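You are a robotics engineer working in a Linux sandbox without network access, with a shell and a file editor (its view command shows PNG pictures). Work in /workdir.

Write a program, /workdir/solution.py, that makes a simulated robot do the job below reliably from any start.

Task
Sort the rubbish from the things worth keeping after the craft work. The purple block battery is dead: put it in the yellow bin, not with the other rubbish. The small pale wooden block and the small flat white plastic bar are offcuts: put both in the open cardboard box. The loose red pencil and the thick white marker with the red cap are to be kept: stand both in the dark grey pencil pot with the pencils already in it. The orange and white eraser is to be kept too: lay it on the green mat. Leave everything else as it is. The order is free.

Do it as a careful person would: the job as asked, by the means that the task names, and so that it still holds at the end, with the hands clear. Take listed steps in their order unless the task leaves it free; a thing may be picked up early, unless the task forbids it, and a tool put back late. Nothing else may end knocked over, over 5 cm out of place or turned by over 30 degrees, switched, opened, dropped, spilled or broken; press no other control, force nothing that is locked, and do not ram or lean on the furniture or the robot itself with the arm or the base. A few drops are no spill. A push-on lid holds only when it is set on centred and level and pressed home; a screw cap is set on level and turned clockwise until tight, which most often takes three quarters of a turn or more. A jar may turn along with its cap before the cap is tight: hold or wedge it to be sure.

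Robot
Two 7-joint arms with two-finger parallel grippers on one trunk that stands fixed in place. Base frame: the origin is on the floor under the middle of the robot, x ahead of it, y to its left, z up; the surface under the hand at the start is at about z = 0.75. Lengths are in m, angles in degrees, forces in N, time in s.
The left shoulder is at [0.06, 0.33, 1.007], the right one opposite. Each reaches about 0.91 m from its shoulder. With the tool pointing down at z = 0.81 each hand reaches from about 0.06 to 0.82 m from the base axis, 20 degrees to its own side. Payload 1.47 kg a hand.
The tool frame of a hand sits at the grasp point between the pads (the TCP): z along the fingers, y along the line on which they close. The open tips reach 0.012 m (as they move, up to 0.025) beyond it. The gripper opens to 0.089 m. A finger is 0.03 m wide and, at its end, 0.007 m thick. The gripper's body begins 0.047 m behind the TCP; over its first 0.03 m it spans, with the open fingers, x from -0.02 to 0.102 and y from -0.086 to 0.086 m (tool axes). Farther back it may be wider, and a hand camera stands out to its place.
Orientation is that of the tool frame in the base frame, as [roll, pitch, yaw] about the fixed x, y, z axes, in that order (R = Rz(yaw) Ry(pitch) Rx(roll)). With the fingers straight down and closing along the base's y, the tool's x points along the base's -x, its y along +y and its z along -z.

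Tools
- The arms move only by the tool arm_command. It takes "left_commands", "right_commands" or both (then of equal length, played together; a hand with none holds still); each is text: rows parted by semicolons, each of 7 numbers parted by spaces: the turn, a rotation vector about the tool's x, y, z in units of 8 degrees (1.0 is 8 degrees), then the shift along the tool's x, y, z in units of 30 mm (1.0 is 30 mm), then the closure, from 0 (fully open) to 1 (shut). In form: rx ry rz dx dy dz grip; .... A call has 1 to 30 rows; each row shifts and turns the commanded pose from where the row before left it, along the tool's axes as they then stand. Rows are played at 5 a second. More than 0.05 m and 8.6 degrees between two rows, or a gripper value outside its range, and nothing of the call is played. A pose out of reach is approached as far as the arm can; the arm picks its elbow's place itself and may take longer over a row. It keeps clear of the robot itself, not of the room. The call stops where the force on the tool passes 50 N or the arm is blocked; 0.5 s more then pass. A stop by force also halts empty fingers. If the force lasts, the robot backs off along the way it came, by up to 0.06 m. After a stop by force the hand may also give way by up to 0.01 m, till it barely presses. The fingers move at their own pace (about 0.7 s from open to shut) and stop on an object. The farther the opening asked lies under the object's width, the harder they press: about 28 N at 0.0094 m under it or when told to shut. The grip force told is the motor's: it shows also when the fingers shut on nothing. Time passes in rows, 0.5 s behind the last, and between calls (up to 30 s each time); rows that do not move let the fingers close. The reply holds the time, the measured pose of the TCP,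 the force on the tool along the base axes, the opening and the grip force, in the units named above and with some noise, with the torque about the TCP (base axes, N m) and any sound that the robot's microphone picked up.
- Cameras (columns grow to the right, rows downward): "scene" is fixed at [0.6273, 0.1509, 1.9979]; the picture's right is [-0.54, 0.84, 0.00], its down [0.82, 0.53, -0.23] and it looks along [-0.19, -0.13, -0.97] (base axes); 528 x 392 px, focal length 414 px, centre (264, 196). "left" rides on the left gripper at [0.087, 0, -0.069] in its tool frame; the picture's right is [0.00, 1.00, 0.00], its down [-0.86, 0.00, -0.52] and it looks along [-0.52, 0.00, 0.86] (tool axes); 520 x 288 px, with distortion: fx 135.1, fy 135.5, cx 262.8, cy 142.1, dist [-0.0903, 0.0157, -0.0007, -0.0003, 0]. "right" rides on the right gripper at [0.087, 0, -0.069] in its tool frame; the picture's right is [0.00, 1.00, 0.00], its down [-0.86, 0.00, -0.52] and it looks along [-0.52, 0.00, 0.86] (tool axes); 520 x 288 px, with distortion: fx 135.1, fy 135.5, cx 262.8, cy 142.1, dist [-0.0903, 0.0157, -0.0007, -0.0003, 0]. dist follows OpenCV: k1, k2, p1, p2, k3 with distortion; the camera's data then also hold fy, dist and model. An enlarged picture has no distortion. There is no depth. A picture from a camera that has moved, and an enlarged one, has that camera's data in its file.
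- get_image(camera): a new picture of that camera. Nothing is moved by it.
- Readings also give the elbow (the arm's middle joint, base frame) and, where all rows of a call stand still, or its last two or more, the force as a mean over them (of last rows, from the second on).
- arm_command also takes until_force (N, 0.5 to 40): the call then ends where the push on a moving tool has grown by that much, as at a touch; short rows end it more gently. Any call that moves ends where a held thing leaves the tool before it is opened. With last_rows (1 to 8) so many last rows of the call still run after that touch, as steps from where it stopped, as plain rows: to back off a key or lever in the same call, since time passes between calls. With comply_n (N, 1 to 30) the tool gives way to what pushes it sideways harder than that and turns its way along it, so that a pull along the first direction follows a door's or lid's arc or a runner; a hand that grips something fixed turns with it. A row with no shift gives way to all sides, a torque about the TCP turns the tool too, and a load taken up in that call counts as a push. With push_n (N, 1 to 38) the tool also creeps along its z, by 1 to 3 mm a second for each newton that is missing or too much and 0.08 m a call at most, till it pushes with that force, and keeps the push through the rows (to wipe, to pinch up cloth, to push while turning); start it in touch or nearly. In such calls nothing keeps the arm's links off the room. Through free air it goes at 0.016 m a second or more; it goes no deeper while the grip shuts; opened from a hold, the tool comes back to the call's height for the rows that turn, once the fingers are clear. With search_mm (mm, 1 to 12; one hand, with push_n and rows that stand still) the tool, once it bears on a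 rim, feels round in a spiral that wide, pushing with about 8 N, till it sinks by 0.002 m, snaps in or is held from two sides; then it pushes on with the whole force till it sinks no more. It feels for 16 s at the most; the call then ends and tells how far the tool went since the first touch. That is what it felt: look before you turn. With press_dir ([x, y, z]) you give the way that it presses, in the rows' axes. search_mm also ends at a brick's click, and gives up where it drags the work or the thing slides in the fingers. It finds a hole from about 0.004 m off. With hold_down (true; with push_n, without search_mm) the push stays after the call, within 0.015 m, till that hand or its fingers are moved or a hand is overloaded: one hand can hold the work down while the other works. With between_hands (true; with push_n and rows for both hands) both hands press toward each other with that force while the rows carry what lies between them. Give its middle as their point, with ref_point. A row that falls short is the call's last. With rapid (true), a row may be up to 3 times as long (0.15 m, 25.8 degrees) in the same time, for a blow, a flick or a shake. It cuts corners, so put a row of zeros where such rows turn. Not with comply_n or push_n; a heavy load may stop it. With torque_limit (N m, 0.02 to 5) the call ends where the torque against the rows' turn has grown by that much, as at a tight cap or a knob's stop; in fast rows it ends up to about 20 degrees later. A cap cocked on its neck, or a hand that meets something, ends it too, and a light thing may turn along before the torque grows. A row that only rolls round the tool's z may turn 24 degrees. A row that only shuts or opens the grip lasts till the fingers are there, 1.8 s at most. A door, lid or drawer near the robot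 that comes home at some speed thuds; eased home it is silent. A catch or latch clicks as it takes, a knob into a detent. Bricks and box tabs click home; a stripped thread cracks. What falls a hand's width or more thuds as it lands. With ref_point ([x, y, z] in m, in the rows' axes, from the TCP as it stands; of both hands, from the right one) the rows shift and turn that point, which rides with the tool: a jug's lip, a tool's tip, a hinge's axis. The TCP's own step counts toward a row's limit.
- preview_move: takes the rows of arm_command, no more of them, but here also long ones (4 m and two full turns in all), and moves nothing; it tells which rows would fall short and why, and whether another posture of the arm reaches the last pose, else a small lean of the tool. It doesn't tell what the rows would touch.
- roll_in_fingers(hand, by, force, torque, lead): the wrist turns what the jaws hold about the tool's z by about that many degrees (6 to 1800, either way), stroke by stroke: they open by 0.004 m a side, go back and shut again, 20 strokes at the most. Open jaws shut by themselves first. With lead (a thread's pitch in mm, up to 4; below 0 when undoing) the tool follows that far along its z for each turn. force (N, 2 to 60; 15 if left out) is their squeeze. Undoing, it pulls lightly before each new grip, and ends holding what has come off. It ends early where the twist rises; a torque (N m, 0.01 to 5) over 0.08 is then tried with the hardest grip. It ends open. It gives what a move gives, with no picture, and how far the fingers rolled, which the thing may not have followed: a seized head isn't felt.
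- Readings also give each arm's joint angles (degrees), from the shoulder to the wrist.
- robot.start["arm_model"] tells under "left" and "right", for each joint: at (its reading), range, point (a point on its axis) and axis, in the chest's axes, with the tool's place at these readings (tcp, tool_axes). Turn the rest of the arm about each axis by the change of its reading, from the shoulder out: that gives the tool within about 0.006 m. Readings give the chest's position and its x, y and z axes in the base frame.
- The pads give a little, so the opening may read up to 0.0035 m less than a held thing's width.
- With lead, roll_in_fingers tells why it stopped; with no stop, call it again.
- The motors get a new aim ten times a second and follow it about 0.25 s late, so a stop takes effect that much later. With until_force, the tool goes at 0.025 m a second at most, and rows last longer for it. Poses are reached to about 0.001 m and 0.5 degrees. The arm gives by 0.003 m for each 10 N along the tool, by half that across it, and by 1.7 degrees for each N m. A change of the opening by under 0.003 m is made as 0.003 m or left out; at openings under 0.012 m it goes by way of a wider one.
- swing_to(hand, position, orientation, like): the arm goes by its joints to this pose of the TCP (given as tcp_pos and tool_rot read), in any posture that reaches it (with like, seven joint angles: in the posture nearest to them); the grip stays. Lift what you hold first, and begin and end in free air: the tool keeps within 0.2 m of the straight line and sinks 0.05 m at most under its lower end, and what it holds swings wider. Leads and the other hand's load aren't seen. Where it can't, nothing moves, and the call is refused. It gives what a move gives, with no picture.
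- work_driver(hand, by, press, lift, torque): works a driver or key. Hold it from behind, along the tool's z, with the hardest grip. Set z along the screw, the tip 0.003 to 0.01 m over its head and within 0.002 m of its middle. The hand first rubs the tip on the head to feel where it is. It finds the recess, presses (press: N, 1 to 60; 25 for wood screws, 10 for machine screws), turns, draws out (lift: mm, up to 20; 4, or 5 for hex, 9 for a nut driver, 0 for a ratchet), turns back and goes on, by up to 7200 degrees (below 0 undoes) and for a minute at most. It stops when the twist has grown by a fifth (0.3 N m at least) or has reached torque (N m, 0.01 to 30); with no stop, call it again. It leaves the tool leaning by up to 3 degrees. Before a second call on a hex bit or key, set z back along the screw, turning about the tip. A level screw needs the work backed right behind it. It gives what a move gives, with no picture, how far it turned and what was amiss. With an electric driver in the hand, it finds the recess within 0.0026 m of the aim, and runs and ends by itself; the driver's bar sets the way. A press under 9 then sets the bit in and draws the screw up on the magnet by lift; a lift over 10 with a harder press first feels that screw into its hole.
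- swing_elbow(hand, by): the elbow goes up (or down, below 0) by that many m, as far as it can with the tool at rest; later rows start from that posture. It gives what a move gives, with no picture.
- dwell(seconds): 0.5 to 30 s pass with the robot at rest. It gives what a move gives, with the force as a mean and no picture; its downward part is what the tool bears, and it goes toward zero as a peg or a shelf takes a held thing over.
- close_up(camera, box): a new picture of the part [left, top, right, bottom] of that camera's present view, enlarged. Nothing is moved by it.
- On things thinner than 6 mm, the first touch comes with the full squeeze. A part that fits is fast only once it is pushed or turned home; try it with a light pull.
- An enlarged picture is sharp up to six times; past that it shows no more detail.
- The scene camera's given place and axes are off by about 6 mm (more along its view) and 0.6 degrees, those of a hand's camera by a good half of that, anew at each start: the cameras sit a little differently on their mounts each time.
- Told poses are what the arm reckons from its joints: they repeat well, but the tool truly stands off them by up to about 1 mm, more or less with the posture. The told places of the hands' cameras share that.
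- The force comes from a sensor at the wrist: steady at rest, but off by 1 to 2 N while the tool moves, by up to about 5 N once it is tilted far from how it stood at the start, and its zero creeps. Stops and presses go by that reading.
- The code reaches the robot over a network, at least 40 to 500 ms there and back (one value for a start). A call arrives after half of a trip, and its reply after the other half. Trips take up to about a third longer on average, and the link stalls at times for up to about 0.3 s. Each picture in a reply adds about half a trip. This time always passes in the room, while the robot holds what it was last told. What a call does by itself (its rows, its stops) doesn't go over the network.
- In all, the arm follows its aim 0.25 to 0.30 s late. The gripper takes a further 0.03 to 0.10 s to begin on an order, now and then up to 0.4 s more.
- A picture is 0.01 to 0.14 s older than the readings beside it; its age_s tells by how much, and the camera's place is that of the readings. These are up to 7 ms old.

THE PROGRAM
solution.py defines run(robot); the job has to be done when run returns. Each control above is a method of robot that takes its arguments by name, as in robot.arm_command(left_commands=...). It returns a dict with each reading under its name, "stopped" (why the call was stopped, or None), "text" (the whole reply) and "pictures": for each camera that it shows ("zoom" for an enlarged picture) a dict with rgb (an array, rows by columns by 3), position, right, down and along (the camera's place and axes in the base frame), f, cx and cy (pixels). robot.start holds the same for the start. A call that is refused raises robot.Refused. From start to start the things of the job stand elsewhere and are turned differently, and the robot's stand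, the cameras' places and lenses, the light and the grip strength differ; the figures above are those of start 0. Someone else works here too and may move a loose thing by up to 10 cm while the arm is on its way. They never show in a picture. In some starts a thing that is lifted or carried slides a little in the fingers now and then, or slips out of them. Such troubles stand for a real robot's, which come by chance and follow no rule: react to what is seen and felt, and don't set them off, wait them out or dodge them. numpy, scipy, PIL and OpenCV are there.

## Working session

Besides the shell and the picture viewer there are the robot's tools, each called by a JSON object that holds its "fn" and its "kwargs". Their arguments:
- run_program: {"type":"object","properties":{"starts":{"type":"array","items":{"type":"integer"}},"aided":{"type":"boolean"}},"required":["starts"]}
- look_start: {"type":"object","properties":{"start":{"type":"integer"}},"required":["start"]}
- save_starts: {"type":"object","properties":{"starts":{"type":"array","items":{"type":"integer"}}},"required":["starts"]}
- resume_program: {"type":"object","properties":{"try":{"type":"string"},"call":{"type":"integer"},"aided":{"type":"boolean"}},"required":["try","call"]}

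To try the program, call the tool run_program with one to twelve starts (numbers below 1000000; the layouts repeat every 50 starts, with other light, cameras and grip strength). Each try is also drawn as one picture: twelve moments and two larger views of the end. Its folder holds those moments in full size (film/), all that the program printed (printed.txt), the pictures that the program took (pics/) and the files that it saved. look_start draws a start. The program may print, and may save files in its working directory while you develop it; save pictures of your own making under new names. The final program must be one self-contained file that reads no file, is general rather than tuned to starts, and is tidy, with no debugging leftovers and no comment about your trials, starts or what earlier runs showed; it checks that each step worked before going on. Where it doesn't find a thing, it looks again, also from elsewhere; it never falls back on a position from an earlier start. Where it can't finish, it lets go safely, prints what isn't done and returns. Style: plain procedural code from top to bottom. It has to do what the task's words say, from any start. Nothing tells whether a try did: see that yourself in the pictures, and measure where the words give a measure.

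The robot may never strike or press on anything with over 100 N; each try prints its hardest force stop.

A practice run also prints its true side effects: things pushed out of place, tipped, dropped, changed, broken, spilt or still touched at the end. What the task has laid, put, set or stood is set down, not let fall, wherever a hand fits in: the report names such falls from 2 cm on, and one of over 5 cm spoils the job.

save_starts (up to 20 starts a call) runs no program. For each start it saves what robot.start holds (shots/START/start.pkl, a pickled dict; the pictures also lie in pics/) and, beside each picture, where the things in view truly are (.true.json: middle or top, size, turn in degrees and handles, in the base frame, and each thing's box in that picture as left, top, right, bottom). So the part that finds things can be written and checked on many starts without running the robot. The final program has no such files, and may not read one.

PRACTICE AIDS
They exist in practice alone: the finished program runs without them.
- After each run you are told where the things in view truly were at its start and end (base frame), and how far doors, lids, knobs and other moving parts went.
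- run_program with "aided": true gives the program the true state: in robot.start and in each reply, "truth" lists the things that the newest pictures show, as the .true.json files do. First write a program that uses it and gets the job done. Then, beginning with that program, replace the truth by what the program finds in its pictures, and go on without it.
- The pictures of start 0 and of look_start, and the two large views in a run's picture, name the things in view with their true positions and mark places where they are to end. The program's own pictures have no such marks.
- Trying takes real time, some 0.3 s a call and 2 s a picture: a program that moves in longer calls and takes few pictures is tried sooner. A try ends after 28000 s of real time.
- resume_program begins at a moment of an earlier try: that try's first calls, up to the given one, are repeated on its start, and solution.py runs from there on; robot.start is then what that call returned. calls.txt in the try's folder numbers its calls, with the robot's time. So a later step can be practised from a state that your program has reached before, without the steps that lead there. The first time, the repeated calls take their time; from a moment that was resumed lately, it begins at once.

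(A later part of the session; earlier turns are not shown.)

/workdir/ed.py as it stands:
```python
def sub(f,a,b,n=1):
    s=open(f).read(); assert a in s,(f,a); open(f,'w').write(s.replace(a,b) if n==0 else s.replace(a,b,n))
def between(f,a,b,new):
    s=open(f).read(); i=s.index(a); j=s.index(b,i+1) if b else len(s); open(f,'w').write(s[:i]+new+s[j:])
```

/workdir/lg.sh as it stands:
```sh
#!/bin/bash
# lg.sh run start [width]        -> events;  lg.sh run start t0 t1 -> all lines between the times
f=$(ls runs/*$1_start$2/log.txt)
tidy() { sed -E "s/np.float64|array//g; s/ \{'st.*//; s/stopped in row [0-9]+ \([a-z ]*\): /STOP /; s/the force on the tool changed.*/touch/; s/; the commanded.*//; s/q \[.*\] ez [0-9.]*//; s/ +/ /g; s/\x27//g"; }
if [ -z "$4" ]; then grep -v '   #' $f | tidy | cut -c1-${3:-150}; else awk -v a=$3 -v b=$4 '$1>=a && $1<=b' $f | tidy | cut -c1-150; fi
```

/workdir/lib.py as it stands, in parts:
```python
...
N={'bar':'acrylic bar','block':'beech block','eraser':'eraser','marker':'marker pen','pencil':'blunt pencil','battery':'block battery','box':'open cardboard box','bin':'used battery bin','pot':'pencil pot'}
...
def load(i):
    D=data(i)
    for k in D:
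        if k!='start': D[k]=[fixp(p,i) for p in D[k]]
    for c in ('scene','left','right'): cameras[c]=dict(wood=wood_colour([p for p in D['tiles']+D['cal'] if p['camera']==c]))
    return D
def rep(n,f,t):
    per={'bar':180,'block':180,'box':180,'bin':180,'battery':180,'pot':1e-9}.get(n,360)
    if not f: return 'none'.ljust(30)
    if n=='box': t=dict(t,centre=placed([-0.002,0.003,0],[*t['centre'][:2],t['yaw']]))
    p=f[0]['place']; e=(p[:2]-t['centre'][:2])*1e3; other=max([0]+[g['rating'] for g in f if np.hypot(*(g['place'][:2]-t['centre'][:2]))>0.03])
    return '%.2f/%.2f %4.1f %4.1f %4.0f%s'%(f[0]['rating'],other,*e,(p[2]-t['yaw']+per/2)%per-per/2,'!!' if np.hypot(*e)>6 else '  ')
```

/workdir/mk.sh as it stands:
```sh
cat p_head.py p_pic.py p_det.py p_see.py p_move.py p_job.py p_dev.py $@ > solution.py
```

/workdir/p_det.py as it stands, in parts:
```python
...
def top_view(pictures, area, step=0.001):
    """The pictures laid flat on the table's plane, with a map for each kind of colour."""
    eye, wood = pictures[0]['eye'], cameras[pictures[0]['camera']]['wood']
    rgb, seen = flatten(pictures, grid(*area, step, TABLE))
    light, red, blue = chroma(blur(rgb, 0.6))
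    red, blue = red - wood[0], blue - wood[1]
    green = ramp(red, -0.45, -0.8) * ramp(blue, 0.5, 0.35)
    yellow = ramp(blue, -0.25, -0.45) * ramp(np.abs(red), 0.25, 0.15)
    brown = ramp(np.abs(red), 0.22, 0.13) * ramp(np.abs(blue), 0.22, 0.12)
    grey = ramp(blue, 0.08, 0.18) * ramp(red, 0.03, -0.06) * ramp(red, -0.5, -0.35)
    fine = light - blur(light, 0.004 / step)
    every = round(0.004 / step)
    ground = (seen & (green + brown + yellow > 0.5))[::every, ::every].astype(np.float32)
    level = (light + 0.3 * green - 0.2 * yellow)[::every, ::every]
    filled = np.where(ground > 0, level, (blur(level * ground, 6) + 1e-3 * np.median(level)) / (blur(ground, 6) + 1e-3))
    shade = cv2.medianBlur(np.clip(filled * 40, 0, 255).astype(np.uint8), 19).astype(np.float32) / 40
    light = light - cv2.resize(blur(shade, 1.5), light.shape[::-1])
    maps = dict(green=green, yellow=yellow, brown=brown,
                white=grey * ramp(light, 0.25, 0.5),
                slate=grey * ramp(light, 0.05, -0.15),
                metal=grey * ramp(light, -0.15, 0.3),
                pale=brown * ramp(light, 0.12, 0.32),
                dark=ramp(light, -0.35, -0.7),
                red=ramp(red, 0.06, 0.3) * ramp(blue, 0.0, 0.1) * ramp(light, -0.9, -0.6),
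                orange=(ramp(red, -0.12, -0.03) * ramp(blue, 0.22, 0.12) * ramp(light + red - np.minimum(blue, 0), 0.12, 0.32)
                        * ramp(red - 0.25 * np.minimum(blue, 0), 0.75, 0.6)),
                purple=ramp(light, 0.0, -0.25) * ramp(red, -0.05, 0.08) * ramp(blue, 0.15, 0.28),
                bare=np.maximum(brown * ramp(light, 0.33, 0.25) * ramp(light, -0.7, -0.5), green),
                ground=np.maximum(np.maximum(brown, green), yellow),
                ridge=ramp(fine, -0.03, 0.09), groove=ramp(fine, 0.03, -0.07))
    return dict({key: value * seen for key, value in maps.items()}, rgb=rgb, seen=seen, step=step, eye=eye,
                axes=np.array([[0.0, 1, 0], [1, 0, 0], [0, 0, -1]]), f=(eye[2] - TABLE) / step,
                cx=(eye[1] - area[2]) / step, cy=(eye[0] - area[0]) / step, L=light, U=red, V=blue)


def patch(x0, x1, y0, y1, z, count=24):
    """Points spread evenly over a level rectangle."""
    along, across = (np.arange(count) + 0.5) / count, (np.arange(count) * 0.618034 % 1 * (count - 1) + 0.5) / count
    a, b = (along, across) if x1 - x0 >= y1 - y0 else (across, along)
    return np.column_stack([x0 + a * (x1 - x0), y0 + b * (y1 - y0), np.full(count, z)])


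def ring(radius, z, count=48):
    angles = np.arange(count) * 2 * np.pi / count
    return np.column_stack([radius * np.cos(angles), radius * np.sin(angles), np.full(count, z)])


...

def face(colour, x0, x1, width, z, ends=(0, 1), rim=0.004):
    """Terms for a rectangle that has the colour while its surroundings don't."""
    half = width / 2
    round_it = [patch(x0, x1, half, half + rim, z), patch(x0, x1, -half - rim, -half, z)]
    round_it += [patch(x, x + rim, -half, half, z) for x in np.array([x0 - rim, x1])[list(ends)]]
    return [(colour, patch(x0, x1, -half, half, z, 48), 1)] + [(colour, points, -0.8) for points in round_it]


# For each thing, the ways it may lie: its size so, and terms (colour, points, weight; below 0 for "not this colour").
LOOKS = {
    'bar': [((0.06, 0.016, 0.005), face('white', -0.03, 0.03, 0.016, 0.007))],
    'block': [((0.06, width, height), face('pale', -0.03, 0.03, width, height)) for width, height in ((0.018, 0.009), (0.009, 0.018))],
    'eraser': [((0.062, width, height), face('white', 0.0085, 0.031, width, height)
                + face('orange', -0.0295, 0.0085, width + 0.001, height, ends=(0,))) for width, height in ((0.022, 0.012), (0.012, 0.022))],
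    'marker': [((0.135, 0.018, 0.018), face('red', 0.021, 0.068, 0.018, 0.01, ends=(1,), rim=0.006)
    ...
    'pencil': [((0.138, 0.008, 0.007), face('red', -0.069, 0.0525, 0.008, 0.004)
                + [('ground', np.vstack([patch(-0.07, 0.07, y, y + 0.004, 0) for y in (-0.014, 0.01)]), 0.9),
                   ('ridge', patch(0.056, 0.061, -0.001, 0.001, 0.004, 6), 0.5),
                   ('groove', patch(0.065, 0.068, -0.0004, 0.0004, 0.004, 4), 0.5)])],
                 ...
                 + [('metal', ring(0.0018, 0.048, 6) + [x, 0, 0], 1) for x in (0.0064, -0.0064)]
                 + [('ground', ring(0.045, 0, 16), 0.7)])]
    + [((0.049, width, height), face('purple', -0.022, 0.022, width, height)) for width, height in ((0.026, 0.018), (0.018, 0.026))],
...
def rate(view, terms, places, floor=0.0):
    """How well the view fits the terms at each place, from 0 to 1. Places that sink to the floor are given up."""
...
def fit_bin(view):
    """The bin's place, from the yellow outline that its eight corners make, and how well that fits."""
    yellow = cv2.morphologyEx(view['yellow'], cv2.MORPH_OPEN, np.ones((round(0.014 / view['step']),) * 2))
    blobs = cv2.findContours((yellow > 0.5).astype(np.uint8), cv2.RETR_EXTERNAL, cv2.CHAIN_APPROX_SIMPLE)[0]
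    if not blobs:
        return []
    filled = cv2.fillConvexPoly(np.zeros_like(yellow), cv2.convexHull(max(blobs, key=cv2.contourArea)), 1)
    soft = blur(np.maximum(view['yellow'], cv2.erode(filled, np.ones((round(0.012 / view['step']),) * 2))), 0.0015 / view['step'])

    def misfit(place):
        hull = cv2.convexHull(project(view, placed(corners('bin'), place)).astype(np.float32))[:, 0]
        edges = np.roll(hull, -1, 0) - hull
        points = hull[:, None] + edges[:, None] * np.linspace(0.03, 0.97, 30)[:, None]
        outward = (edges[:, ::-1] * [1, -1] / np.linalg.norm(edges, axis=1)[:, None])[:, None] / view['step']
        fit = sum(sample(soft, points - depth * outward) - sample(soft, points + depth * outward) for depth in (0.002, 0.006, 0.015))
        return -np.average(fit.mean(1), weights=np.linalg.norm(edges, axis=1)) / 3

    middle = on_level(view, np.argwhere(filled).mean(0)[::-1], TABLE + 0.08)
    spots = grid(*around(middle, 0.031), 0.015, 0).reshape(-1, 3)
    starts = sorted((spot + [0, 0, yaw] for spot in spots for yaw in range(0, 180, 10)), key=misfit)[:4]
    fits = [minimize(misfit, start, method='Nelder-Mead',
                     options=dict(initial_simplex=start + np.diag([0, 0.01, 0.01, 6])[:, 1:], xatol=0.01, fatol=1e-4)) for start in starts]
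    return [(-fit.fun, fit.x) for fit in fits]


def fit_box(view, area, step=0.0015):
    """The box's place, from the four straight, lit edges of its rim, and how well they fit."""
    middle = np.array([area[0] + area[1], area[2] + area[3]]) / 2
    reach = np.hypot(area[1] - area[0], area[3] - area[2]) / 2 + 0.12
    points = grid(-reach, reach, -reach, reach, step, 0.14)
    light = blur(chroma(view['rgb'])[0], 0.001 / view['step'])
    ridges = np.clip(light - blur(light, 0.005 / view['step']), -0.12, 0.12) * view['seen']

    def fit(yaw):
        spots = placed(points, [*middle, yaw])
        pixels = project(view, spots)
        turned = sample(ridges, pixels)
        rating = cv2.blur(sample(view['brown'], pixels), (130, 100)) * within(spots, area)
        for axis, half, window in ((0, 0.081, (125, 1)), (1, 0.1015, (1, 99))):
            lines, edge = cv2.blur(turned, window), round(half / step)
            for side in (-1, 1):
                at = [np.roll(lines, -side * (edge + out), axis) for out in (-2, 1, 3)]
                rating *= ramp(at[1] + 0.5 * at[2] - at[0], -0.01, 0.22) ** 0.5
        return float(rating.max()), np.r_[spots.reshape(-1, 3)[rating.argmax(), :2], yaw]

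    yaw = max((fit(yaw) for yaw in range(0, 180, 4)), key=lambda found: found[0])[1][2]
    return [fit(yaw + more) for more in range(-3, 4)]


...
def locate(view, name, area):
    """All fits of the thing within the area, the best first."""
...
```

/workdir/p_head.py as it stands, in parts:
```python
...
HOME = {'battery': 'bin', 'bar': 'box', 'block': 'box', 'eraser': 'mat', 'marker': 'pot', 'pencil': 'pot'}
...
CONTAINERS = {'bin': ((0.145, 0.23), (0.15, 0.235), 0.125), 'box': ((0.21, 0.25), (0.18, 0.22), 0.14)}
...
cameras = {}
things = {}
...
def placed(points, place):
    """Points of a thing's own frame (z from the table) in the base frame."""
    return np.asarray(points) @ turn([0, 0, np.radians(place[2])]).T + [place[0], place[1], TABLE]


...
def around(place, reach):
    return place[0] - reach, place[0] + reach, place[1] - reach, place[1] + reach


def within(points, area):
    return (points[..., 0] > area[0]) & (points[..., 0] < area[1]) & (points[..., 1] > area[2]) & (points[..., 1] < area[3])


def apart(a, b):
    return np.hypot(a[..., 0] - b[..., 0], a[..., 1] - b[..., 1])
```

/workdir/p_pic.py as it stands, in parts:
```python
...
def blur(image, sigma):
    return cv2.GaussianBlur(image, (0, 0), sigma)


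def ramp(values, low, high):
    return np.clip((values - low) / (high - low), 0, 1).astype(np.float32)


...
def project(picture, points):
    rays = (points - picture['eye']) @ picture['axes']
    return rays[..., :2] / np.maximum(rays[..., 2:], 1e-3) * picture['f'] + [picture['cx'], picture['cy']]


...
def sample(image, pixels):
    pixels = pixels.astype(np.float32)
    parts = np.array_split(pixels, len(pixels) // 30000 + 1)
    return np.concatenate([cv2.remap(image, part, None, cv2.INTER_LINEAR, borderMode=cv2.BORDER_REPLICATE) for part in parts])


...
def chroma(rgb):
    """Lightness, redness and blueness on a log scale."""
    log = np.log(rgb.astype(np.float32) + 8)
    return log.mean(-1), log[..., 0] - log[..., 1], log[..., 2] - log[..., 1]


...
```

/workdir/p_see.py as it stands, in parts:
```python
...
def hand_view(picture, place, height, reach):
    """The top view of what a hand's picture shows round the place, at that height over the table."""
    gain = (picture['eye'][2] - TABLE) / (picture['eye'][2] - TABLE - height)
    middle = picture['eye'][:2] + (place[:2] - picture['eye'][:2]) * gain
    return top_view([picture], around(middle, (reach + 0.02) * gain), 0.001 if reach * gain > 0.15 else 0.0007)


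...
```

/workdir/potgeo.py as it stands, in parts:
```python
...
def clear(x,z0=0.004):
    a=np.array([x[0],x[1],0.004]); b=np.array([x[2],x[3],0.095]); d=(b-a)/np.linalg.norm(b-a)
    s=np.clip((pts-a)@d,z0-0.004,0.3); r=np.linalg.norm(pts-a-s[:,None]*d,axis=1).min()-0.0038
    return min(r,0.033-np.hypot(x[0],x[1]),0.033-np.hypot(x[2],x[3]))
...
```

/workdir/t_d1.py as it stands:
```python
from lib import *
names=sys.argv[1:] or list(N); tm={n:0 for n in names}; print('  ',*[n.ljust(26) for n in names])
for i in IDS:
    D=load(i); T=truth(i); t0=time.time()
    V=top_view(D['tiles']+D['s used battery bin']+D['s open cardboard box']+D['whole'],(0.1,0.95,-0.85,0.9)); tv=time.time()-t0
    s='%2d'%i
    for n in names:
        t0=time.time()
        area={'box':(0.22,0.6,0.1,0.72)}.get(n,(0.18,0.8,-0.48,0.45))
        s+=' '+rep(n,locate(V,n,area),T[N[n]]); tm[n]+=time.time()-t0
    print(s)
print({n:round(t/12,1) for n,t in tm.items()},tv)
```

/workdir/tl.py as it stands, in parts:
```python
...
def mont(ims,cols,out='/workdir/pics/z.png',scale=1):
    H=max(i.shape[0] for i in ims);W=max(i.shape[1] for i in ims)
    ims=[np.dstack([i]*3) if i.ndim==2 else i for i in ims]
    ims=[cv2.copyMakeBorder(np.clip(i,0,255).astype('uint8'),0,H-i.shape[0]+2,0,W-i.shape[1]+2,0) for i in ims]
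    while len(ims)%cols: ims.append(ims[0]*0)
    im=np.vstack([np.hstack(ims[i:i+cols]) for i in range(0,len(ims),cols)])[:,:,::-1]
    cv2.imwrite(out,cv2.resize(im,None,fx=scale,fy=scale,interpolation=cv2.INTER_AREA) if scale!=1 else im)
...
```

```bash
cd /workdir && for s in 6 8; do ./lg.sh 014 $s 70 | grep -v -E 'carry|goal|grip|lowered' | head -48 | sed 's/^ //' | tr '\n' '|'; echo; echo; done
```

```text
59.0 cal [183, 171, 199, 185, 226, 162, 194, 136] 0.0002|59.0 WRONG pencil scene 0.29 [397.8 222.4 -88.6]|89.7 pens 8 [4, 4, 4, 4, 4, 4, 4, 4] [ 0.7 -0.5]|89.7 job battery right [ 0.3986 -0.0921 0.8054 -107.48 0. 0. ] (1, 0,|120.6 site bin [0.0044 0. 0.8459]|129.9 unseen battery hand|133.7 WRONG battery scene 0.58 [242.5 880. 7.5]|133.7 WRONG pencil scene 0.30 [403.5 270.2 90.7]|133.7 job battery left [ 0.6015 0.443 0.8054 172.52 0. 0. ] (1, 0, 0)|146.0 WRONG battery hand 0.47 [250.2 882. -1.5]|146.0 job battery left [ 0.6092 0.445 0.8054 163.52 0. 0. ] (1, 0, 0)|148.8 WRONG battery hand 0.48 [251. 880.5 0. ]|157.0 take failed battery [-0. 0. 0.0005 0.2 -0.4 0.2 ]|166.6 WRONG battery scene 0.58 [242.5 880. 7.5]|166.6 WRONG pencil scene 0.29 [403.6 270.2 90.7]|166.6 job battery left [ 0.6015 0.443 0.8054 172.52 0. 0. ] (1, 0, 0)|182.2 WRONG battery hand 0.46 [250.6 881.8 -2. ]|182.2 job battery left [ 0.6096 0.4448 0.8054 163. 0. 0. ] (1, 0, 0) |185.1 WRONG battery hand 0.52 [251. 880.1 -1. ]|193.3 take failed battery [ 0.0002 0.0003 -0.0002 -0.2 0.1 -0.2 ]|202.5 WRONG battery scene 0.57 [242.5 880. 7. ]|202.5 WRONG pencil scene 0.30 [397.6 222.7 -88.9]|202.5 job battery left [ 0.6015 0.443 0.8054 172.04 0. 0. ] (1, 0, 0)|215.3 WRONG battery hand 0.48 [250.3 881.8 -1.5]|215.3 job battery left [ 0.6093 0.4448 0.8054 163.48 0. 0. ] (1, 0, 0|218.0 WRONG battery hand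 0.51 [250.9 880.5 0. ]|226.3 take failed battery [ 0.0004 -0.0006 -0.0002 0.3 0. -0.1 ]|234.5 WRONG battery scene 0.57 [242.5 880. 8. ]|234.5 WRONG pencil scene 0.31 [397.6 222.5 -88.9]|234.5 job battery left [ 0.6015 0.443 0.8054 173. 0. 0. ] (1, 0, 0) 0|247.4 unseen battery hand|253.5 unseen battery scene|253.5 WRONG pencil scene 0.29 [397.5 222.5 -88.8]|253.5 DONE battery|253.5 WRONG pencil scene 0.30 [397.6 222.7 -88.8]|253.5 job bar left [ 0.652 0.251 0.7796 88.52 0. 0. ] (0, 0, 0) 0.038|292.4 unseen box hand|308.6 DONE bar|316.0 WRONG pencil scene 0.30 [397.6 222.5 -88.9]|316.0 job block left [ 0.5079 -0.0839 0.7766 106. 0. 0. ] (0, 0, 0) 0|356.3 unseen box hand|372.5 DONE block|377.4 WRONG pencil scene 0.29 [397.6 222.7 -88.9]|377.4 job eraser left [ 0.3079 0.1061 0.7765 201.48 0. 0. ] (0, 0, 0)|417.1 DONE eraser|424.5 WRONG pencil scene 0.30 [403.6 270.2 90.7]|424.5 job marker right [ 0.3773 -0.1474 0.7766 -170.445 0. 0. ] (0, 0|438.4 WRONG marker hand 0.22 [-3.2 -1.3 -2. ]|

62.2 cal [199, 112, 177, 139, 244, 139, 159, 144] 0.0002|92.2 pens 8 [4, 4, 4, 4, 4, 4, 4, 4] [ 0.3 -1.7]|92.2 job battery right [ 0.396 0.1218 0.8054 -73.48 0. 0. ] (1, 0, 0)|128.9 site bin [0.0037 0.0009 0.3902]|138.8 unseen battery hand|145.1 WRONG battery scene 0.63 [204.9 861.2 -17. ]|145.1 job battery left [ 0.5939 0.4352 0.8054 164. 0. 0. ] (1, 0, 0) |162.4 WRONG battery hand 0.55 [218.6 864.8 -14. ]|162.4 job battery left [ 0.6076 0.4388 0.8054 167. 0. 0. ] (1, 0, 0) |168.9 WRONG battery hand 0.46 [222.4 866.2 -26. ]|168.9 job battery left [ 0.6114 0.4402 0.8054 155. 0. 0. ] (1, 0, 0) |172.2 WRONG battery hand 0.61 [220.8 863.4 -16.5]|181.2 take failed battery [ 0.0003 -0.0003 0.0004 -0.38 0. 0. ]|192.5 WRONG battery scene 0.62 [204.9 861.2 -17. ]|192.5 job battery left [ 0.5939 0.4352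 0.8054 164. 0. 0. ] (1, 0, 0) |210.9 WRONG battery hand 0.56 [219. 864.6 -14.5]|210.9 job battery left [ 0.608 0.4386 0.8054 166.52 0. 0. ] (1, 0, 0)|217.4 WRONG battery hand 0.53 [220.9 865.9 -16.5]|226.2 take failed battery [-0.0002 -0.0003 -0.0002 0.08 0. 0. ]|236.3 WRONG battery scene 0.62 [205.3 861. -15.5]|236.3 job battery left [ 0.5943 0.435 0.8054 165.52 0. 0. ] (1, 0, 0)|253.7 WRONG battery hand 0.57 [219. 865. -14.]|253.7 job battery left [ 0.608 0.439 0.8054 167. 0. 0. ] (1, 0, 0) 0.|260.1 WRONG battery hand 0.53 [221.5 866.2 -16. ]|269.1 take failed battery [-0.0002 -0.0001 -0.0001 0.3 0. 0. ]|279.1 WRONG battery scene 0.63 [205.1 861. -16. ]|279.1 job battery left [ 0.5941 0.435 0.8054 165.04 0. 0. ] (1, 0, 0)|296.4 WRONG battery hand 0.55 [219. 865.1 -14. ]|296.4 job battery left [ 0.608 0.4391 0.8054 167. 0. 0. ] (1, 0, 0) 0|302.8 WRONG battery hand 0.53 [221.3 866.4 -16.5]|311.7 take failed battery [ 0. -0.0003 -0. -0.02 0.1 -0. ]|320.0 WRONG battery scene 0.62 [204.9 861.2 -17. ]|320.0 job battery left [ 0.5939 0.4352 0.8054 164. 0. 0. ] (1, 0, 0) |335.1 WRONG battery hand 0.51 [218.6 864.4 -20. ]|335.1 job battery left [ 0.6076 0.4384 0.8054 161. 0. 0. ] (1, 0, 0) |341.6 WRONG battery hand 0.57 [220.8 864.9 -16.5]|350.5 take failed battery [-0.0002 0.0003 0.0003 0.18 0. -0. ]|360.5 WRONG battery scene 0.60 [204.9 861. -17.5]|360.5 job battery left [ 0.5939 0.435 0.8054 163.52 0. 0. ] (1, 0, 0)|380.8 WRONG battery hand 0.54 [218.5 864.6 -13.5]|380.8 job battery left [ 0.6075 0.4386 0.8054 167.48 0. 0. ] (1, 0, 0|387.3 WRONG battery hand 0.51 [221.4 866.1 -16. ]|396.2 take failed battery [ 0.0002 0.0002 -0.0004 -0.3 0.1 0.1 ]|406.3 WRONG battery scene 0.62 [204.9 861.2 -17. ]|406.3 job battery left [ 0.5939 0.4352 0.8054 164. 0. 0. ] (1, 0, 0) |430.4 WRONG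 battery hand 0.55 [218.8 864.7 -14. ]|430.4 job battery left [ 0.6078 0.4387 0.8054 167. 0. 0. ] (1, 0, 0) |437.1 WRONG battery hand 0.49 [221.3 866.6 -17. ]|
```

```bash
cd /workdir && cat >> lib.py <<'EOF'
exec(open('/workdir/p_see.py').read())
def entries(pat,kind):
    for f in sorted(glob.glob('/workdir/runs/%s/pics.pkl'%pat)):
        for e in pickle.load(open(f,'rb')):
            if e['kind']==kind and e['pic'] and 'cameras' in e:
                cameras.update(e['cameras']); things.clear(); things.update(e['things']); e['run']=f.split('/')[-2].replace('_start','/'); yield e
def tplace(e,n):
    t=e['T'][N[n]]; return np.r_[t['centre'][:2],t['yaw']]
def terms_at(V,n,place,k=0):
    return ' '.join('%s%.2f'%(t[0][:3],rate(V,[t],place[None])[0]) for t in LOOKS[n][k][1])
EOF
python3 - <<'EOF'
from lib import *
ims=[];seen=set()
for e in entries('014*','look'):
    k=(e['run'],e['name'],apart(things[e['name']]['place'],tplace(e,e['name']))<0.02, things[e['name']].get('site'))
    if k in seen or e['name'] in ('eraser','block','bar','bin') and k[3] in('table','mat',None): continue
    seen.add(k); ims.append(cv2.putText(cv2.resize(e['pic'][0]['rgb'],None,fx=0.55,fy=0.55,interpolation=cv2.INTER_AREA),'%s %s %d'%(k[0][4:],k[1],e['t']),(2,10),0,0.4,(255,255,255)))
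mont(ims,4)
for e in entries('014_start6','survey'):
    V=top_view(e['pic'],(0.1,0.9,-0.85,0.9)); print(terms_at(V,'pencil',tplace(e,'pencil'))); p=tplace(e,'pencil'); px=project(V,placed(patch(-0.06,0.05,-0.003,0.003,0.004),p))[None]; print([sample(V[k],px).mean().round(2) for k in 'LUV']); break
EOF
./lg.sh 014 6 60 | awk '$1>430' | grep -v -E 'WRONG pencil scene|carry|battery' | head -30 | tr '\n' '|'
```

```text
red0.15 red0.63 red1.00 red1.00 red0.97 gro0.99 rid0.75 gro0.94
[np.float32(0.12), np.float32(0.09), np.float32(0.19)]
 438.4 WRONG marker hand 0.22 [-3.2 -1.3 -2. ]| 446.7 grip marker dz -0.0002 width 0.0168| 446.7 goal marker [ 0.3597 -0.0201 0.7764 -165. -0.3 0. ] w| 449.0 deliver failed marker 0.0| 461.8 job marker left [ 0.3118 -0.0862 0.7797 192.18 45. 0.| 491.2 grip marker dz -0.0001 width 0.0196| 491.2 goal marker [ 0.5424 0.0954 0.9001 78. -44.7 0. ] wor| 499.6 site pot [-0.002 0.0021 0. ]| 499.6 seat marker 0.8371 0.0024 0.8| 510.0 lowered marker -0.0003 0.0196| 511.0 MOVED marker pen [0.547, 0.114, 0.833] 125.0 -> [0.54| 525.8 pens 8 [4, 4, 4, 4, 10, 4, 4, 4] [-0. 0.9]| 532.7 unseen marker scene| 532.7 DONE marker| 532.7 unseen marker scene| 828.3 unseen marker scene|1154.6 unseen marker scene|1154.6 cpu 278.4399|
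```

View /workdir/pics/z.png

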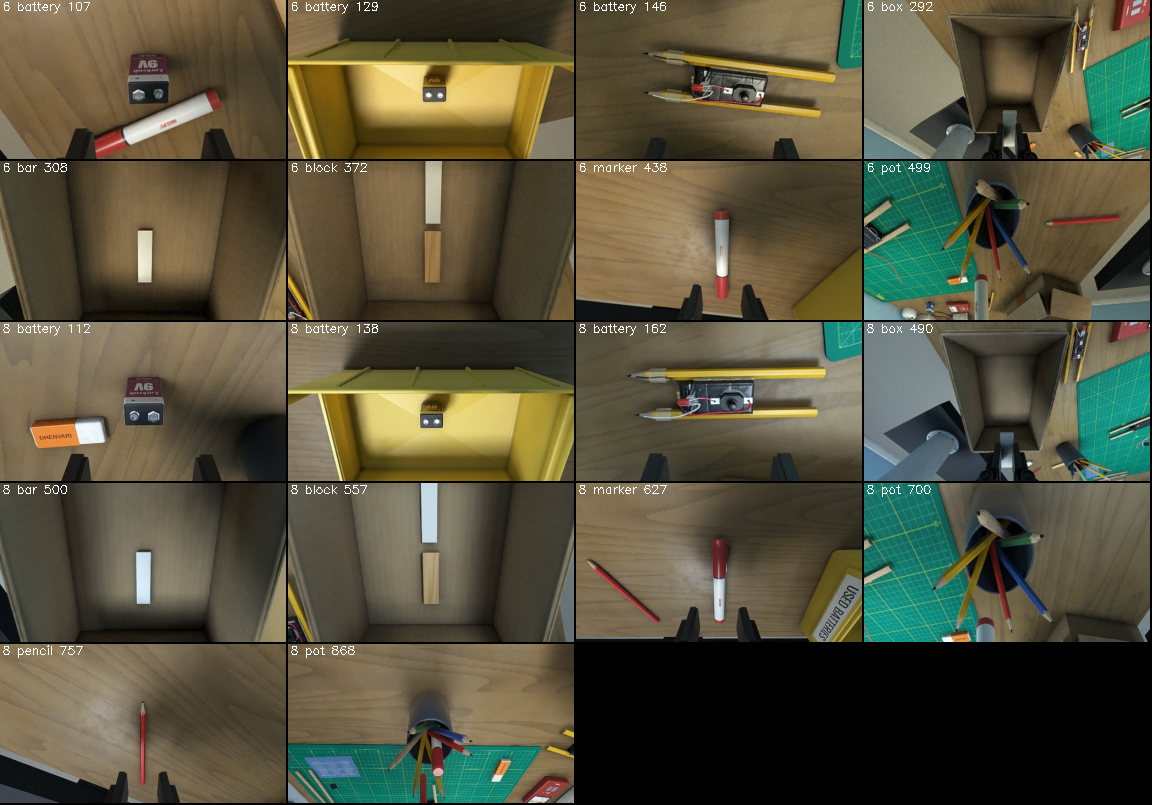

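```bash
cd /workdir && python3 - <<'EOF'
from ed import *
f='p_det.py'
sub(f,"red=ramp(red, 0.06, 0.3) * ramp(blue, 0.0, 0.1) * ramp(light, -0.9, -0.6),","red=ramp(red + 0.55 * blue, 0.08, 0.24) * ramp(blue, -0.02, 0.08) * ramp(light, -1.0, -0.7),")
sub(f,"""                purple=ramp(light, 0.0, -0.25) * ramp(red, -0.05, 0.08) * ramp(blue, 0.15, 0.28),
""","""                purple=purple, purplish=cv2.dilate(ramp(blur(purple, 0.001 / step), 0.1, 0.4), np.ones((round(0.05 / step),) * 2)),
""")
sub(f,"""    maps = dict(green=green,""","""    purple = ramp(light, 0.0, -0.25) * ramp(red, -0.05, 0.08) * ramp(blue - 0.2 * red, 0.15, 0.28)
    maps = dict(green=green,""")
sub(f,"""    brown = ramp(np.abs(red)""","""    yellow = cv2.morphologyEx(yellow, cv2.MORPH_OPEN, np.ones((round(0.014 / step),) * 2))
    brown = ramp(np.abs(red)""")
sub(f,"""    yellow = cv2.morphologyEx(view['yellow'], cv2.MORPH_OPEN, np.ones((round(0.014 / view['step']),) * 2))
    blobs = cv2.findContours((yellow > 0.5)""","""    blobs = cv2.findContours((view['yellow'] > 0.5)""")
sub(f,"np.zeros_like(yellow)","np.zeros_like(view['yellow'])")
sub(f,"""[('ground', np.vstack([patch(-0.07, 0.07, y, y + 0.004, 0) for y in (-0.014, 0.01)]), 0.9),
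                   ('ridge',""","""[('ground', patch(-0.07, 0.07, y, y + 0.004, 0), 0.8) for y in (-0.014, 0.01)]
                + [('ridge',""")
sub(f,"""[('ground', ring(0.045, 0, 16), 0.7)])]""","""[('ground', ring(0.03, 0.046, 16), 0.8), ('purplish', ring(0, 0.046, 1), 0.5)])]""")
EOF
cat > t_e.py <<'EOF'
from lib import *
pat=sys.argv[1]; names=sys.argv[2:]
seen=set()
for e in entries(pat,'look'):
    n=e['name']
    if n not in names: continue
    th=things[n]; p=tplace(e,n); true=apart(th['place'],p)<0.03; k=(e['run'],n,true,th.get('site'))
    if k in seen and n in HOME: continue
    seen.add(k)
    reach={'box':0.2,'bin':0.2,'pot':0.12}.get(n) or th['size'][0]/2+0.045
    V=hand_view(e['pic'][0],th['place'],CONTAINERS[n][2] if n in CONTAINERS else th['size'][2],reach)
    f=locate(V,n,around(th['place'],reach/2))
    print(e['run'],int(e['t']),n,th.get('site',''),rep(n,f,e['T'][N[n]]) if true else 'false %.2f'%(f[0]['rating'] if f else 0), terms_at(V,n,f[0]['place'] if f and (not true or apart(f[0]['place'],p)<0.005) else p) if n in LOOKS else '')
EOF
python3 t_e.py '014*' battery box bin marker pencil pot; python3 t_d1.py bin pencil battery marker
```

```text
014/6 107 battery table 0.63/0.00  0.5 -0.1   -3   sla0.98 met0.99 met0.86 gro0.75 pur1.00
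014/6 120 bin  0.44/0.00  3.3 -4.4   -1   
014/6 129 battery bin 0.13/0.00 -1.3  0.8   -1   sla0.43 met1.00 met1.00 gro0.61 pur0.50
014/6 146 battery table false 0.43 sla0.54 met0.97 met0.99 gro0.88 pur0.93
014/6 292 box  0.05/0.04  6.0 -27.3  -90!! 
014/6 356 box  0.09/0.05  5.3 -26.5  -89!! 
014/6 438 marker table 0.19/0.04 -3.9 -1.6   -2   red0.98 red0.71 red0.85 red0.85 whi0.82 whi1.00 whi0.98 whi0.53 whi0.88
014/6 499 pot  0.18/0.00 -0.2  2.0   -0   dar0.78 rid0.78 gro0.69 gro0.44
014/8 112 battery table 0.86/0.00  0.1  1.9   -4   sla0.96 met0.98 met0.97 gro0.95 pur1.00
014/8 128 bin  0.46/0.00  6.0  3.6   -1!! 
014/8 138 battery bin 0.14/0.00 -2.0  0.5   -3   sla0.54 met1.00 met1.00 gro0.53 pur0.50
014/8 162 battery table false 0.58 sla0.70 met1.00 met0.97 gro0.87 pur1.00
014/8 490 box  0.33/0.00  2.0 -0.4    0   
014/8 547 box  0.50/0.00  0.6 -1.0    0   
014/8 627 marker table 0.35/0.00 -1.7  1.5   -1   red0.99 red0.96 red0.76 red0.79 whi0.89 whi1.00 whi1.00 whi0.69 whi1.00
014/8 700 pot  0.22/0.09 -1.5  0.4   -0   dar0.80 rid0.83 gro0.77 gro0.43
014/8 757 pencil table 0.38/0.00 -1.0 -0.6   -1   red0.95 red0.90 red0.87 red0.78 red0.70 gro1.00 gro0.99 rid0.99 gro0.94
014/8 839 pot  0.22/0.00  5.3 11.2   -0!! dar0.62 rid0.64 gro0.60 gro0.68
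014/8 859 pot  0.26/0.18  4.8 11.6   -0!! dar0.63 rid0.67 gro0.61 gro0.73
014/8 868 pot  0.26/0.00 -0.9  0.2   -0   dar0.59 rid0.74 gro0.73 gro0.81
014/8 878 pot  0.26/0.00 -1.4 -1.4   -0   dar0.61 rid0.75 gro0.66 gro0.88
014/8 895 pot  0.28/0.00 -0.6 -1.0   -0   dar0.59 rid0.83 gro0.70 gro0.81
   bin                        pencil                     battery                    marker                    
 0 0.84/0.00  2.2 -2.3   -0   0.23/0.22  0.1  2.9    1   1.00/0.43  0.7  0.8    1   0.30/0.08 -0.1 -0.7   -1  
 1 0.71/0.00  3.9  0.1   -0   0.41/0.20 -0.4 -1.7    0   0.72/0.43  0.1 -0.7   -6   0.34/0.11 -1.5  0.1   -0  
 2 0.68/0.00 -2.0  0.8   -1   0.40/0.28  1.9  0.9   -1   0.79/0.44 -0.8  0.3   -0   0.40/0.08 -1.3  1.2   -1  
 3 0.58/0.00  6.3 -4.6   -1!! 0.33/0.26  2.2 -0.7    0   0.96/0.45  2.2 -1.7    1   0.47/0.11  0.7  0.7   -0  
 4 0.61/0.00  0.1 -1.1    0   0.43/0.18 -0.8  0.7    0   0.94/0.45  0.7  0.5   -1   0.45/0.11  1.0  0.1   -1  
 7 0.59/0.00 -2.8  0.1   -1   0.42/0.16 -0.8  0.9   -1   0.95/0.00 -0.2  0.7   -6   0.42/0.09 -1.6 -0.6   -1  
 9 0.68/0.00 -2.3 -0.3   -2   0.39/0.17  0.6 -0.8   -2   0.54/0.47 -1.4  0.8    0   0.36/0.11 -2.4 -1.2   -2  
10 0.67/0.00  3.1 -3.0    0   0.43/0.17 -2.9 -0.1   -0   0.98/0.45 -0.7 -0.6    1   0.36/0.05 -2.0  0.4   -2  
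14 0.71/0.00  2.1 -1.1   -0   0.34/0.21  0.1  0.1   -0   0.94/0.44  0.9  0.0   -1   0.43/0.07 -1.2  1.8   -1  
21 0.59/0.00  4.6  1.0   -0   0.37/0.22 -0.3 -1.1   -1   0.50/0.28  0.4 -0.6   -4   0.48/0.05 -0.2 -0.4   -1  
27 0.68/0.00  3.6 -0.8    1   0.44/0.26 -1.1 -0.5    1   0.94/0.46  0.4 -0.3    2   0.47/0.07  1.3  0.5    0  
39 0.68/0.00  4.8 -1.4    2   0.46/0.18 -0.6 -2.8    0   0.79/0.00  0.7  1.1   -1   0.39/0.07 -2.3 -0.9   -1  
{'bin': 0.3, 'pencil': 0.5, 'battery': 0.4, 'marker': 0.4} 0.8704564571380615
```

```bash
cd /workdir && python3 - <<'EOF'
from ed import *
f='p_det.py'
between(f,"def face(","# For each thing",'''def face(colour, x0, x1, width, z, ends=(0, 1), rim=0.004, slack=0.001):
    """Terms for a rectangle that has the colour, in both its halves, while its surroundings don't."""
    inner, outer, middle = width / 2 - slack, width / 2 + slack, (x0 + x1) / 2
    halves = [patch(a, b, -inner, inner, z) for a, b in ((x0 + slack, middle), (middle, x1 - slack))]
    round_it = [patch(x0, x1, y, y + rim, z) for y in (outer, -outer - rim)]
    round_it += [patch(x, x + rim, -inner, inner, z) for x in np.array([x0 - slack - rim, x1 + slack])[list(ends)]]
    return [(colour, points, 1) for points in halves] + [(colour, points, -0.8) for points in round_it]


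''')
sub(f,"""    yellow = cv2.morphologyEx(yellow, cv2.MORPH_OPEN, np.ones((round(0.014 / step),) * 2))
""","""    plastic = cv2.morphologyEx(yellow, cv2.MORPH_OPEN, np.ones((round(0.014 / step),) * 2))
""")
sub(f,"green + brown + yellow > 0.5","green + brown + plastic > 0.5")
sub(f,"- 0.2 * yellow)","- 0.2 * plastic)")
sub(f,"maps = dict(green=green, yellow=yellow, brown=brown,","maps = dict(green=green, yellow=yellow, plastic=plastic, lacquer=yellow - plastic, brown=brown,")
sub(f,"np.maximum(np.maximum(brown, green), yellow)","np.maximum(np.maximum(brown, green), plastic)")
sub(f,"findContours((view['yellow'] > 0.5)","findContours((view['plastic'] > 0.5)")
sub(f,"""[('ground', ring(0.03, 0.046, 16), 0.8), ('purplish', ring(0, 0.046, 1), 0.5)])]""",
"""[('slate', patch(x, x + 0.005, -0.008, 0.008, 0.046, 12), -0.6) for x in (-0.022, 0.017)]
                 + [('lacquer', patch(-0.02, 0.02, y, y + 0.007, 0.046), -0.9) for y in (-0.019, 0.012)]
                 + [('ground', ring(0.032, 0.046, 16), 0.6), ('purplish', ring(0, 0.046, 1), 0.35)])]""")
between(f,"    light = blur(chroma(view['rgb'])[0], 0.001","    yaw = max(","""    light = blur(chroma(view['rgb'])[0], 0.0008 / view['step'])

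    def fit(yaw):
        spots = placed(points, [*middle, yaw])
        pixels = project(view, spots)
        turned = sample(light, pixels)
        rating = cv2.blur(sample(view['brown'], pixels), (130, 100)) * within(spots, area)
        for axis, half, window in ((0, 0.081, (125, 1)), (1, 0.1015, (1, 99))):
            rise = cv2.blur(np.clip(np.roll(turned, -1, axis) - np.roll(turned, 1, axis), -0.25, 0.25), window)
            for side in (-1, 1):
                outward = side * np.roll(rise, -side * round(half / step), axis)
                rating *= ramp(np.maximum(outward, -0.4 * outward), -0.005, 0.18) ** 0.5
        return float(rating.max()), np.r_[spots.reshape(-1, 3)[rating.argmax(), :2], yaw]

""")
sub(f,"for yaw in range(0, 180, 4)), key","for yaw in range(0, 180, 3)), key")
sub(f,"for more in range(-3, 4)]","for more in range(-2, 3)]")
sub(f,"four straight, lit edges of its rim","four straight edges between its lit rim and the shade inside")
EOF
python3 t_e.py '014*' battery box bin marker pencil bar block eraser | cut -c1-110; python3 t_d1.py box bin pencil battery; python3 t_d1.py marker bar block eraser | cut -c1-12,29-39,56-66,83-93 | tr '\n' '|'
```

```text
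014/6 107 battery table 0.69/0.00  0.5 -0.1   -3   sla0.98 met0.99 met0.86 sla1.00 sla1.00 lac1.00 lac1.00 gro
014/6 120 bin  0.51/0.00  3.0 -2.5   -0   
014/6 129 battery bin 0.14/0.00 -1.0  0.7    0   sla0.43 met1.00 met1.00 sla1.00 sla1.00 lac0.70 lac1.00 gro0.
014/6 146 battery table false 0.25 sla0.48 met0.92 met0.80 sla0.99 sla0.95 lac0.88 lac0.96 gro0.96 pur0.95
014/6 276 bar mat 0.99/0.00  0.4  2.4    0   whi1.00 whi1.00 whi1.00 whi1.00 whi1.00 whi0.99
014/6 292 box  0.49/0.00  0.6  1.4    0   
014/6 308 bar box 1.00/0.00 -0.3 -1.2   -0   whi1.00 whi1.00 whi1.00 whi1.00 whi1.00 whi1.00
014/6 337 block table 0.74/0.00 -0.4  2.8   -4   pal0.75 pal1.00 pal1.00 pal1.00 pal0.99 pal1.00
014/6 356 box  0.35/0.00  0.6  1.4    0   
014/6 372 block box 0.45/0.00  0.5  3.4   -4   pal0.53 pal0.89 pal1.00 pal0.99 pal0.99 pal1.00
014/6 395 eraser table 1.00/0.00 -0.2  0.1   -0   whi1.00 whi1.00 whi1.00 whi1.00 whi1.00 whi1.00 ora1.00 ora1
014/6 417 eraser mat 1.00/0.00 -1.1  0.8    1   whi1.00 whi1.00 whi1.00 whi1.00 whi1.00 whi1.00 ora1.00 ora1.0
014/6 438 marker table 0.39/0.00 -3.1 -1.2   -2   red1.00 red1.00 red0.86 red0.94 red0.85 whi0.83 whi0.98 whi1
014/8 112 battery table 0.87/0.00  0.1  1.9   -4   sla0.96 met0.98 met0.97 sla1.00 sla1.00 lac1.00 lac1.00 gro
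014/8 128 bin  0.48/0.00  5.2  2.9   -1   
014/8 138 battery bin 0.15/0.00 -1.2  0.5    2   sla0.54 met1.00 met1.00 sla1.00 sla1.00 lac0.67 lac0.97 gro0.
014/8 162 battery table false 0.22 sla0.61 met0.92 met0.73 sla0.95 sla0.89 lac0.79 lac0.93 gro0.88 pur1.00
014/8 474 bar mat 1.00/0.00 -1.4 -0.9   -0   whi1.00 whi1.00 whi1.00 whi1.00 whi1.00 whi1.00
014/8 490 box  0.54/0.00  2.6  1.0    0   
014/8 500 bar box 1.00/0.00 -0.2 -3.1    0   whi1.00 whi1.00 whi1.00 whi1.00 whi1.00 whi1.00
014/8 528 block table 0.98/0.00  0.2 -2.0   -3   pal1.00 pal0.98 pal1.00 pal1.00 pal1.00 pal1.00
014/8 547 box  0.52/0.00 -0.8 -0.4    1   
014/8 557 block box 0.63/0.00  0.2  0.6   -1   pal0.83 pal0.76 pal1.00 pal1.00 pal1.00 pal1.00
014/8 583 eraser table 1.00/0.00  0.9 -2.0    0   whi1.00 whi1.00 whi1.00 whi1.00 whi1.00 whi1.00 ora1.00 ora1
014/8 606 eraser mat 0.98/0.00 -0.5 -1.6    0   whi1.00 whi1.00 whi1.00 whi1.00 whi1.00 whi1.00 ora0.99 ora1.0
014/8 627 marker table 0.65/0.00 -2.3  1.2   -2   red1.00 red1.00 red0.97 red0.95 red0.83 whi0.96 whi1.00 whi1
014/8 757 pencil table 0.70/0.00 -1.0 -0.6   -1   red1.00 red1.00 red1.00 red0.98 red0.90 red0.88 gro1.00 gro0
   box                        bin                        pencil                     battery                   
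 0 0.46/0.15 -1.4  7.5    0!! 0.85/0.00  1.4 -3.4   -0   0.51/0.00 -0.1  2.6    0   1.00/0.15  0.5  1.0   -1  
 1 0.50/0.00 -1.7 -2.6    1   0.75/0.00  2.6 -0.9   -0   0.61/0.13 -0.1 -1.7    0   0.52/0.00  0.4 -0.5  -11  
 2 0.57/0.20  3.3  3.2   -1   0.76/0.00 -2.1 -0.4   -0   0.72/0.14  1.7  1.0   -1   0.84/0.10 -0.8  0.3   -0  
 3 0.59/0.00  2.4 -7.0    0!! 0.71/0.00  2.2  3.2   -0   0.57/0.15  2.2 -0.7    0   0.96/0.03  2.2 -1.7    1  
 4 0.59/0.00  0.0 -0.5   -2   0.69/0.00 -0.3 -1.9    0   0.68/0.00 -0.5  1.2   -0   0.94/0.08  0.7  0.5   -1  
 7 0.78/0.29 -1.0 -1.6    0   0.62/0.00 -0.4 -0.4   -0   0.71/0.00 -0.5  0.5   -0   0.95/0.00 -0.2  0.7   -6  
 9 0.96/0.00  4.4 -1.9   -1   0.79/0.00 -2.8 -2.0   -1   0.73/0.00  1.0 -0.7   -1   0.53/0.00 -0.6  1.0    2  
10 0.74/0.00 -3.9  1.5    0   0.70/0.00  2.5 -3.9    0   0.76/0.15 -3.0  0.1    0   0.97/0.00 -0.7 -0.6    1  
14 0.70/0.00 -0.1  2.5    1   0.81/0.00  1.8 -1.7   -0   0.48/0.00  0.2  0.3    0   0.94/0.00  0.9  0.0   -2  
21 0.62/0.40 -0.7 -1.7    0   0.67/0.00  2.5 -0.8    0   0.69/0.14 -0.2 -1.3   -1   0.65/0.38  0.7 -0.5    0  
27 0.94/0.00 -3.5 -1.4    0   0.80/0.00  3.0 -2.3    0   0.77/0.18 -0.9 -0.7    1   0.96/0.32  0.4 -0.3    2  
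39 0.49/0.00 -7.9  0.6    1!! 0.70/0.00  3.4 -3.2    2   0.72/0.00 -0.8 -2.7    0   0.81/0.00  0.7  1.1   -1  
{'box': 3.0, 'bin': 0.3, 'pencil': 0.3, 'battery': 0.5} 0.9785587787628174
   marker     bar        block      eraser   | 0 0.58/0.02  0.98/0.48  1.00/0.36  0.96/0.02| 1 0.62/0.03  0.99/0.40  1.00/0.36  0.96/0.02| 2 0.73/0.02  0.99/0.41  1.00/0.32  0.98/0.02| 3 0.73/0.02  1.00/0.46  0.97/0.38  0.85/0.02| 4 0.72/0.03  1.00/0.42  0.99/0.39  0.64/0.00| 7 0.68/0.00  1.00/0.30  1.00/0.37  0.98/0.00| 9 0.67/0.03  1.00/0.37  1.00/0.37  0.77/0.09|10 0.59/0.00  0.99/0.46  0.99/0.82  0.94/0.02|14 0.70/0.02  0.99/0.37  1.00/0.39  0.43/0.02|21 0.73/0.00  1.00/0.28  1.00/0.28  0.98/0.00|27 0.77/0.02  1.00/0.44  1.00/0.33  0.99/0.00|39 0.73/0.00  1.00/0.27  0.99/0.34  0.77/0.00|{'marker': 0'block': 0.} 1.0047435|
```

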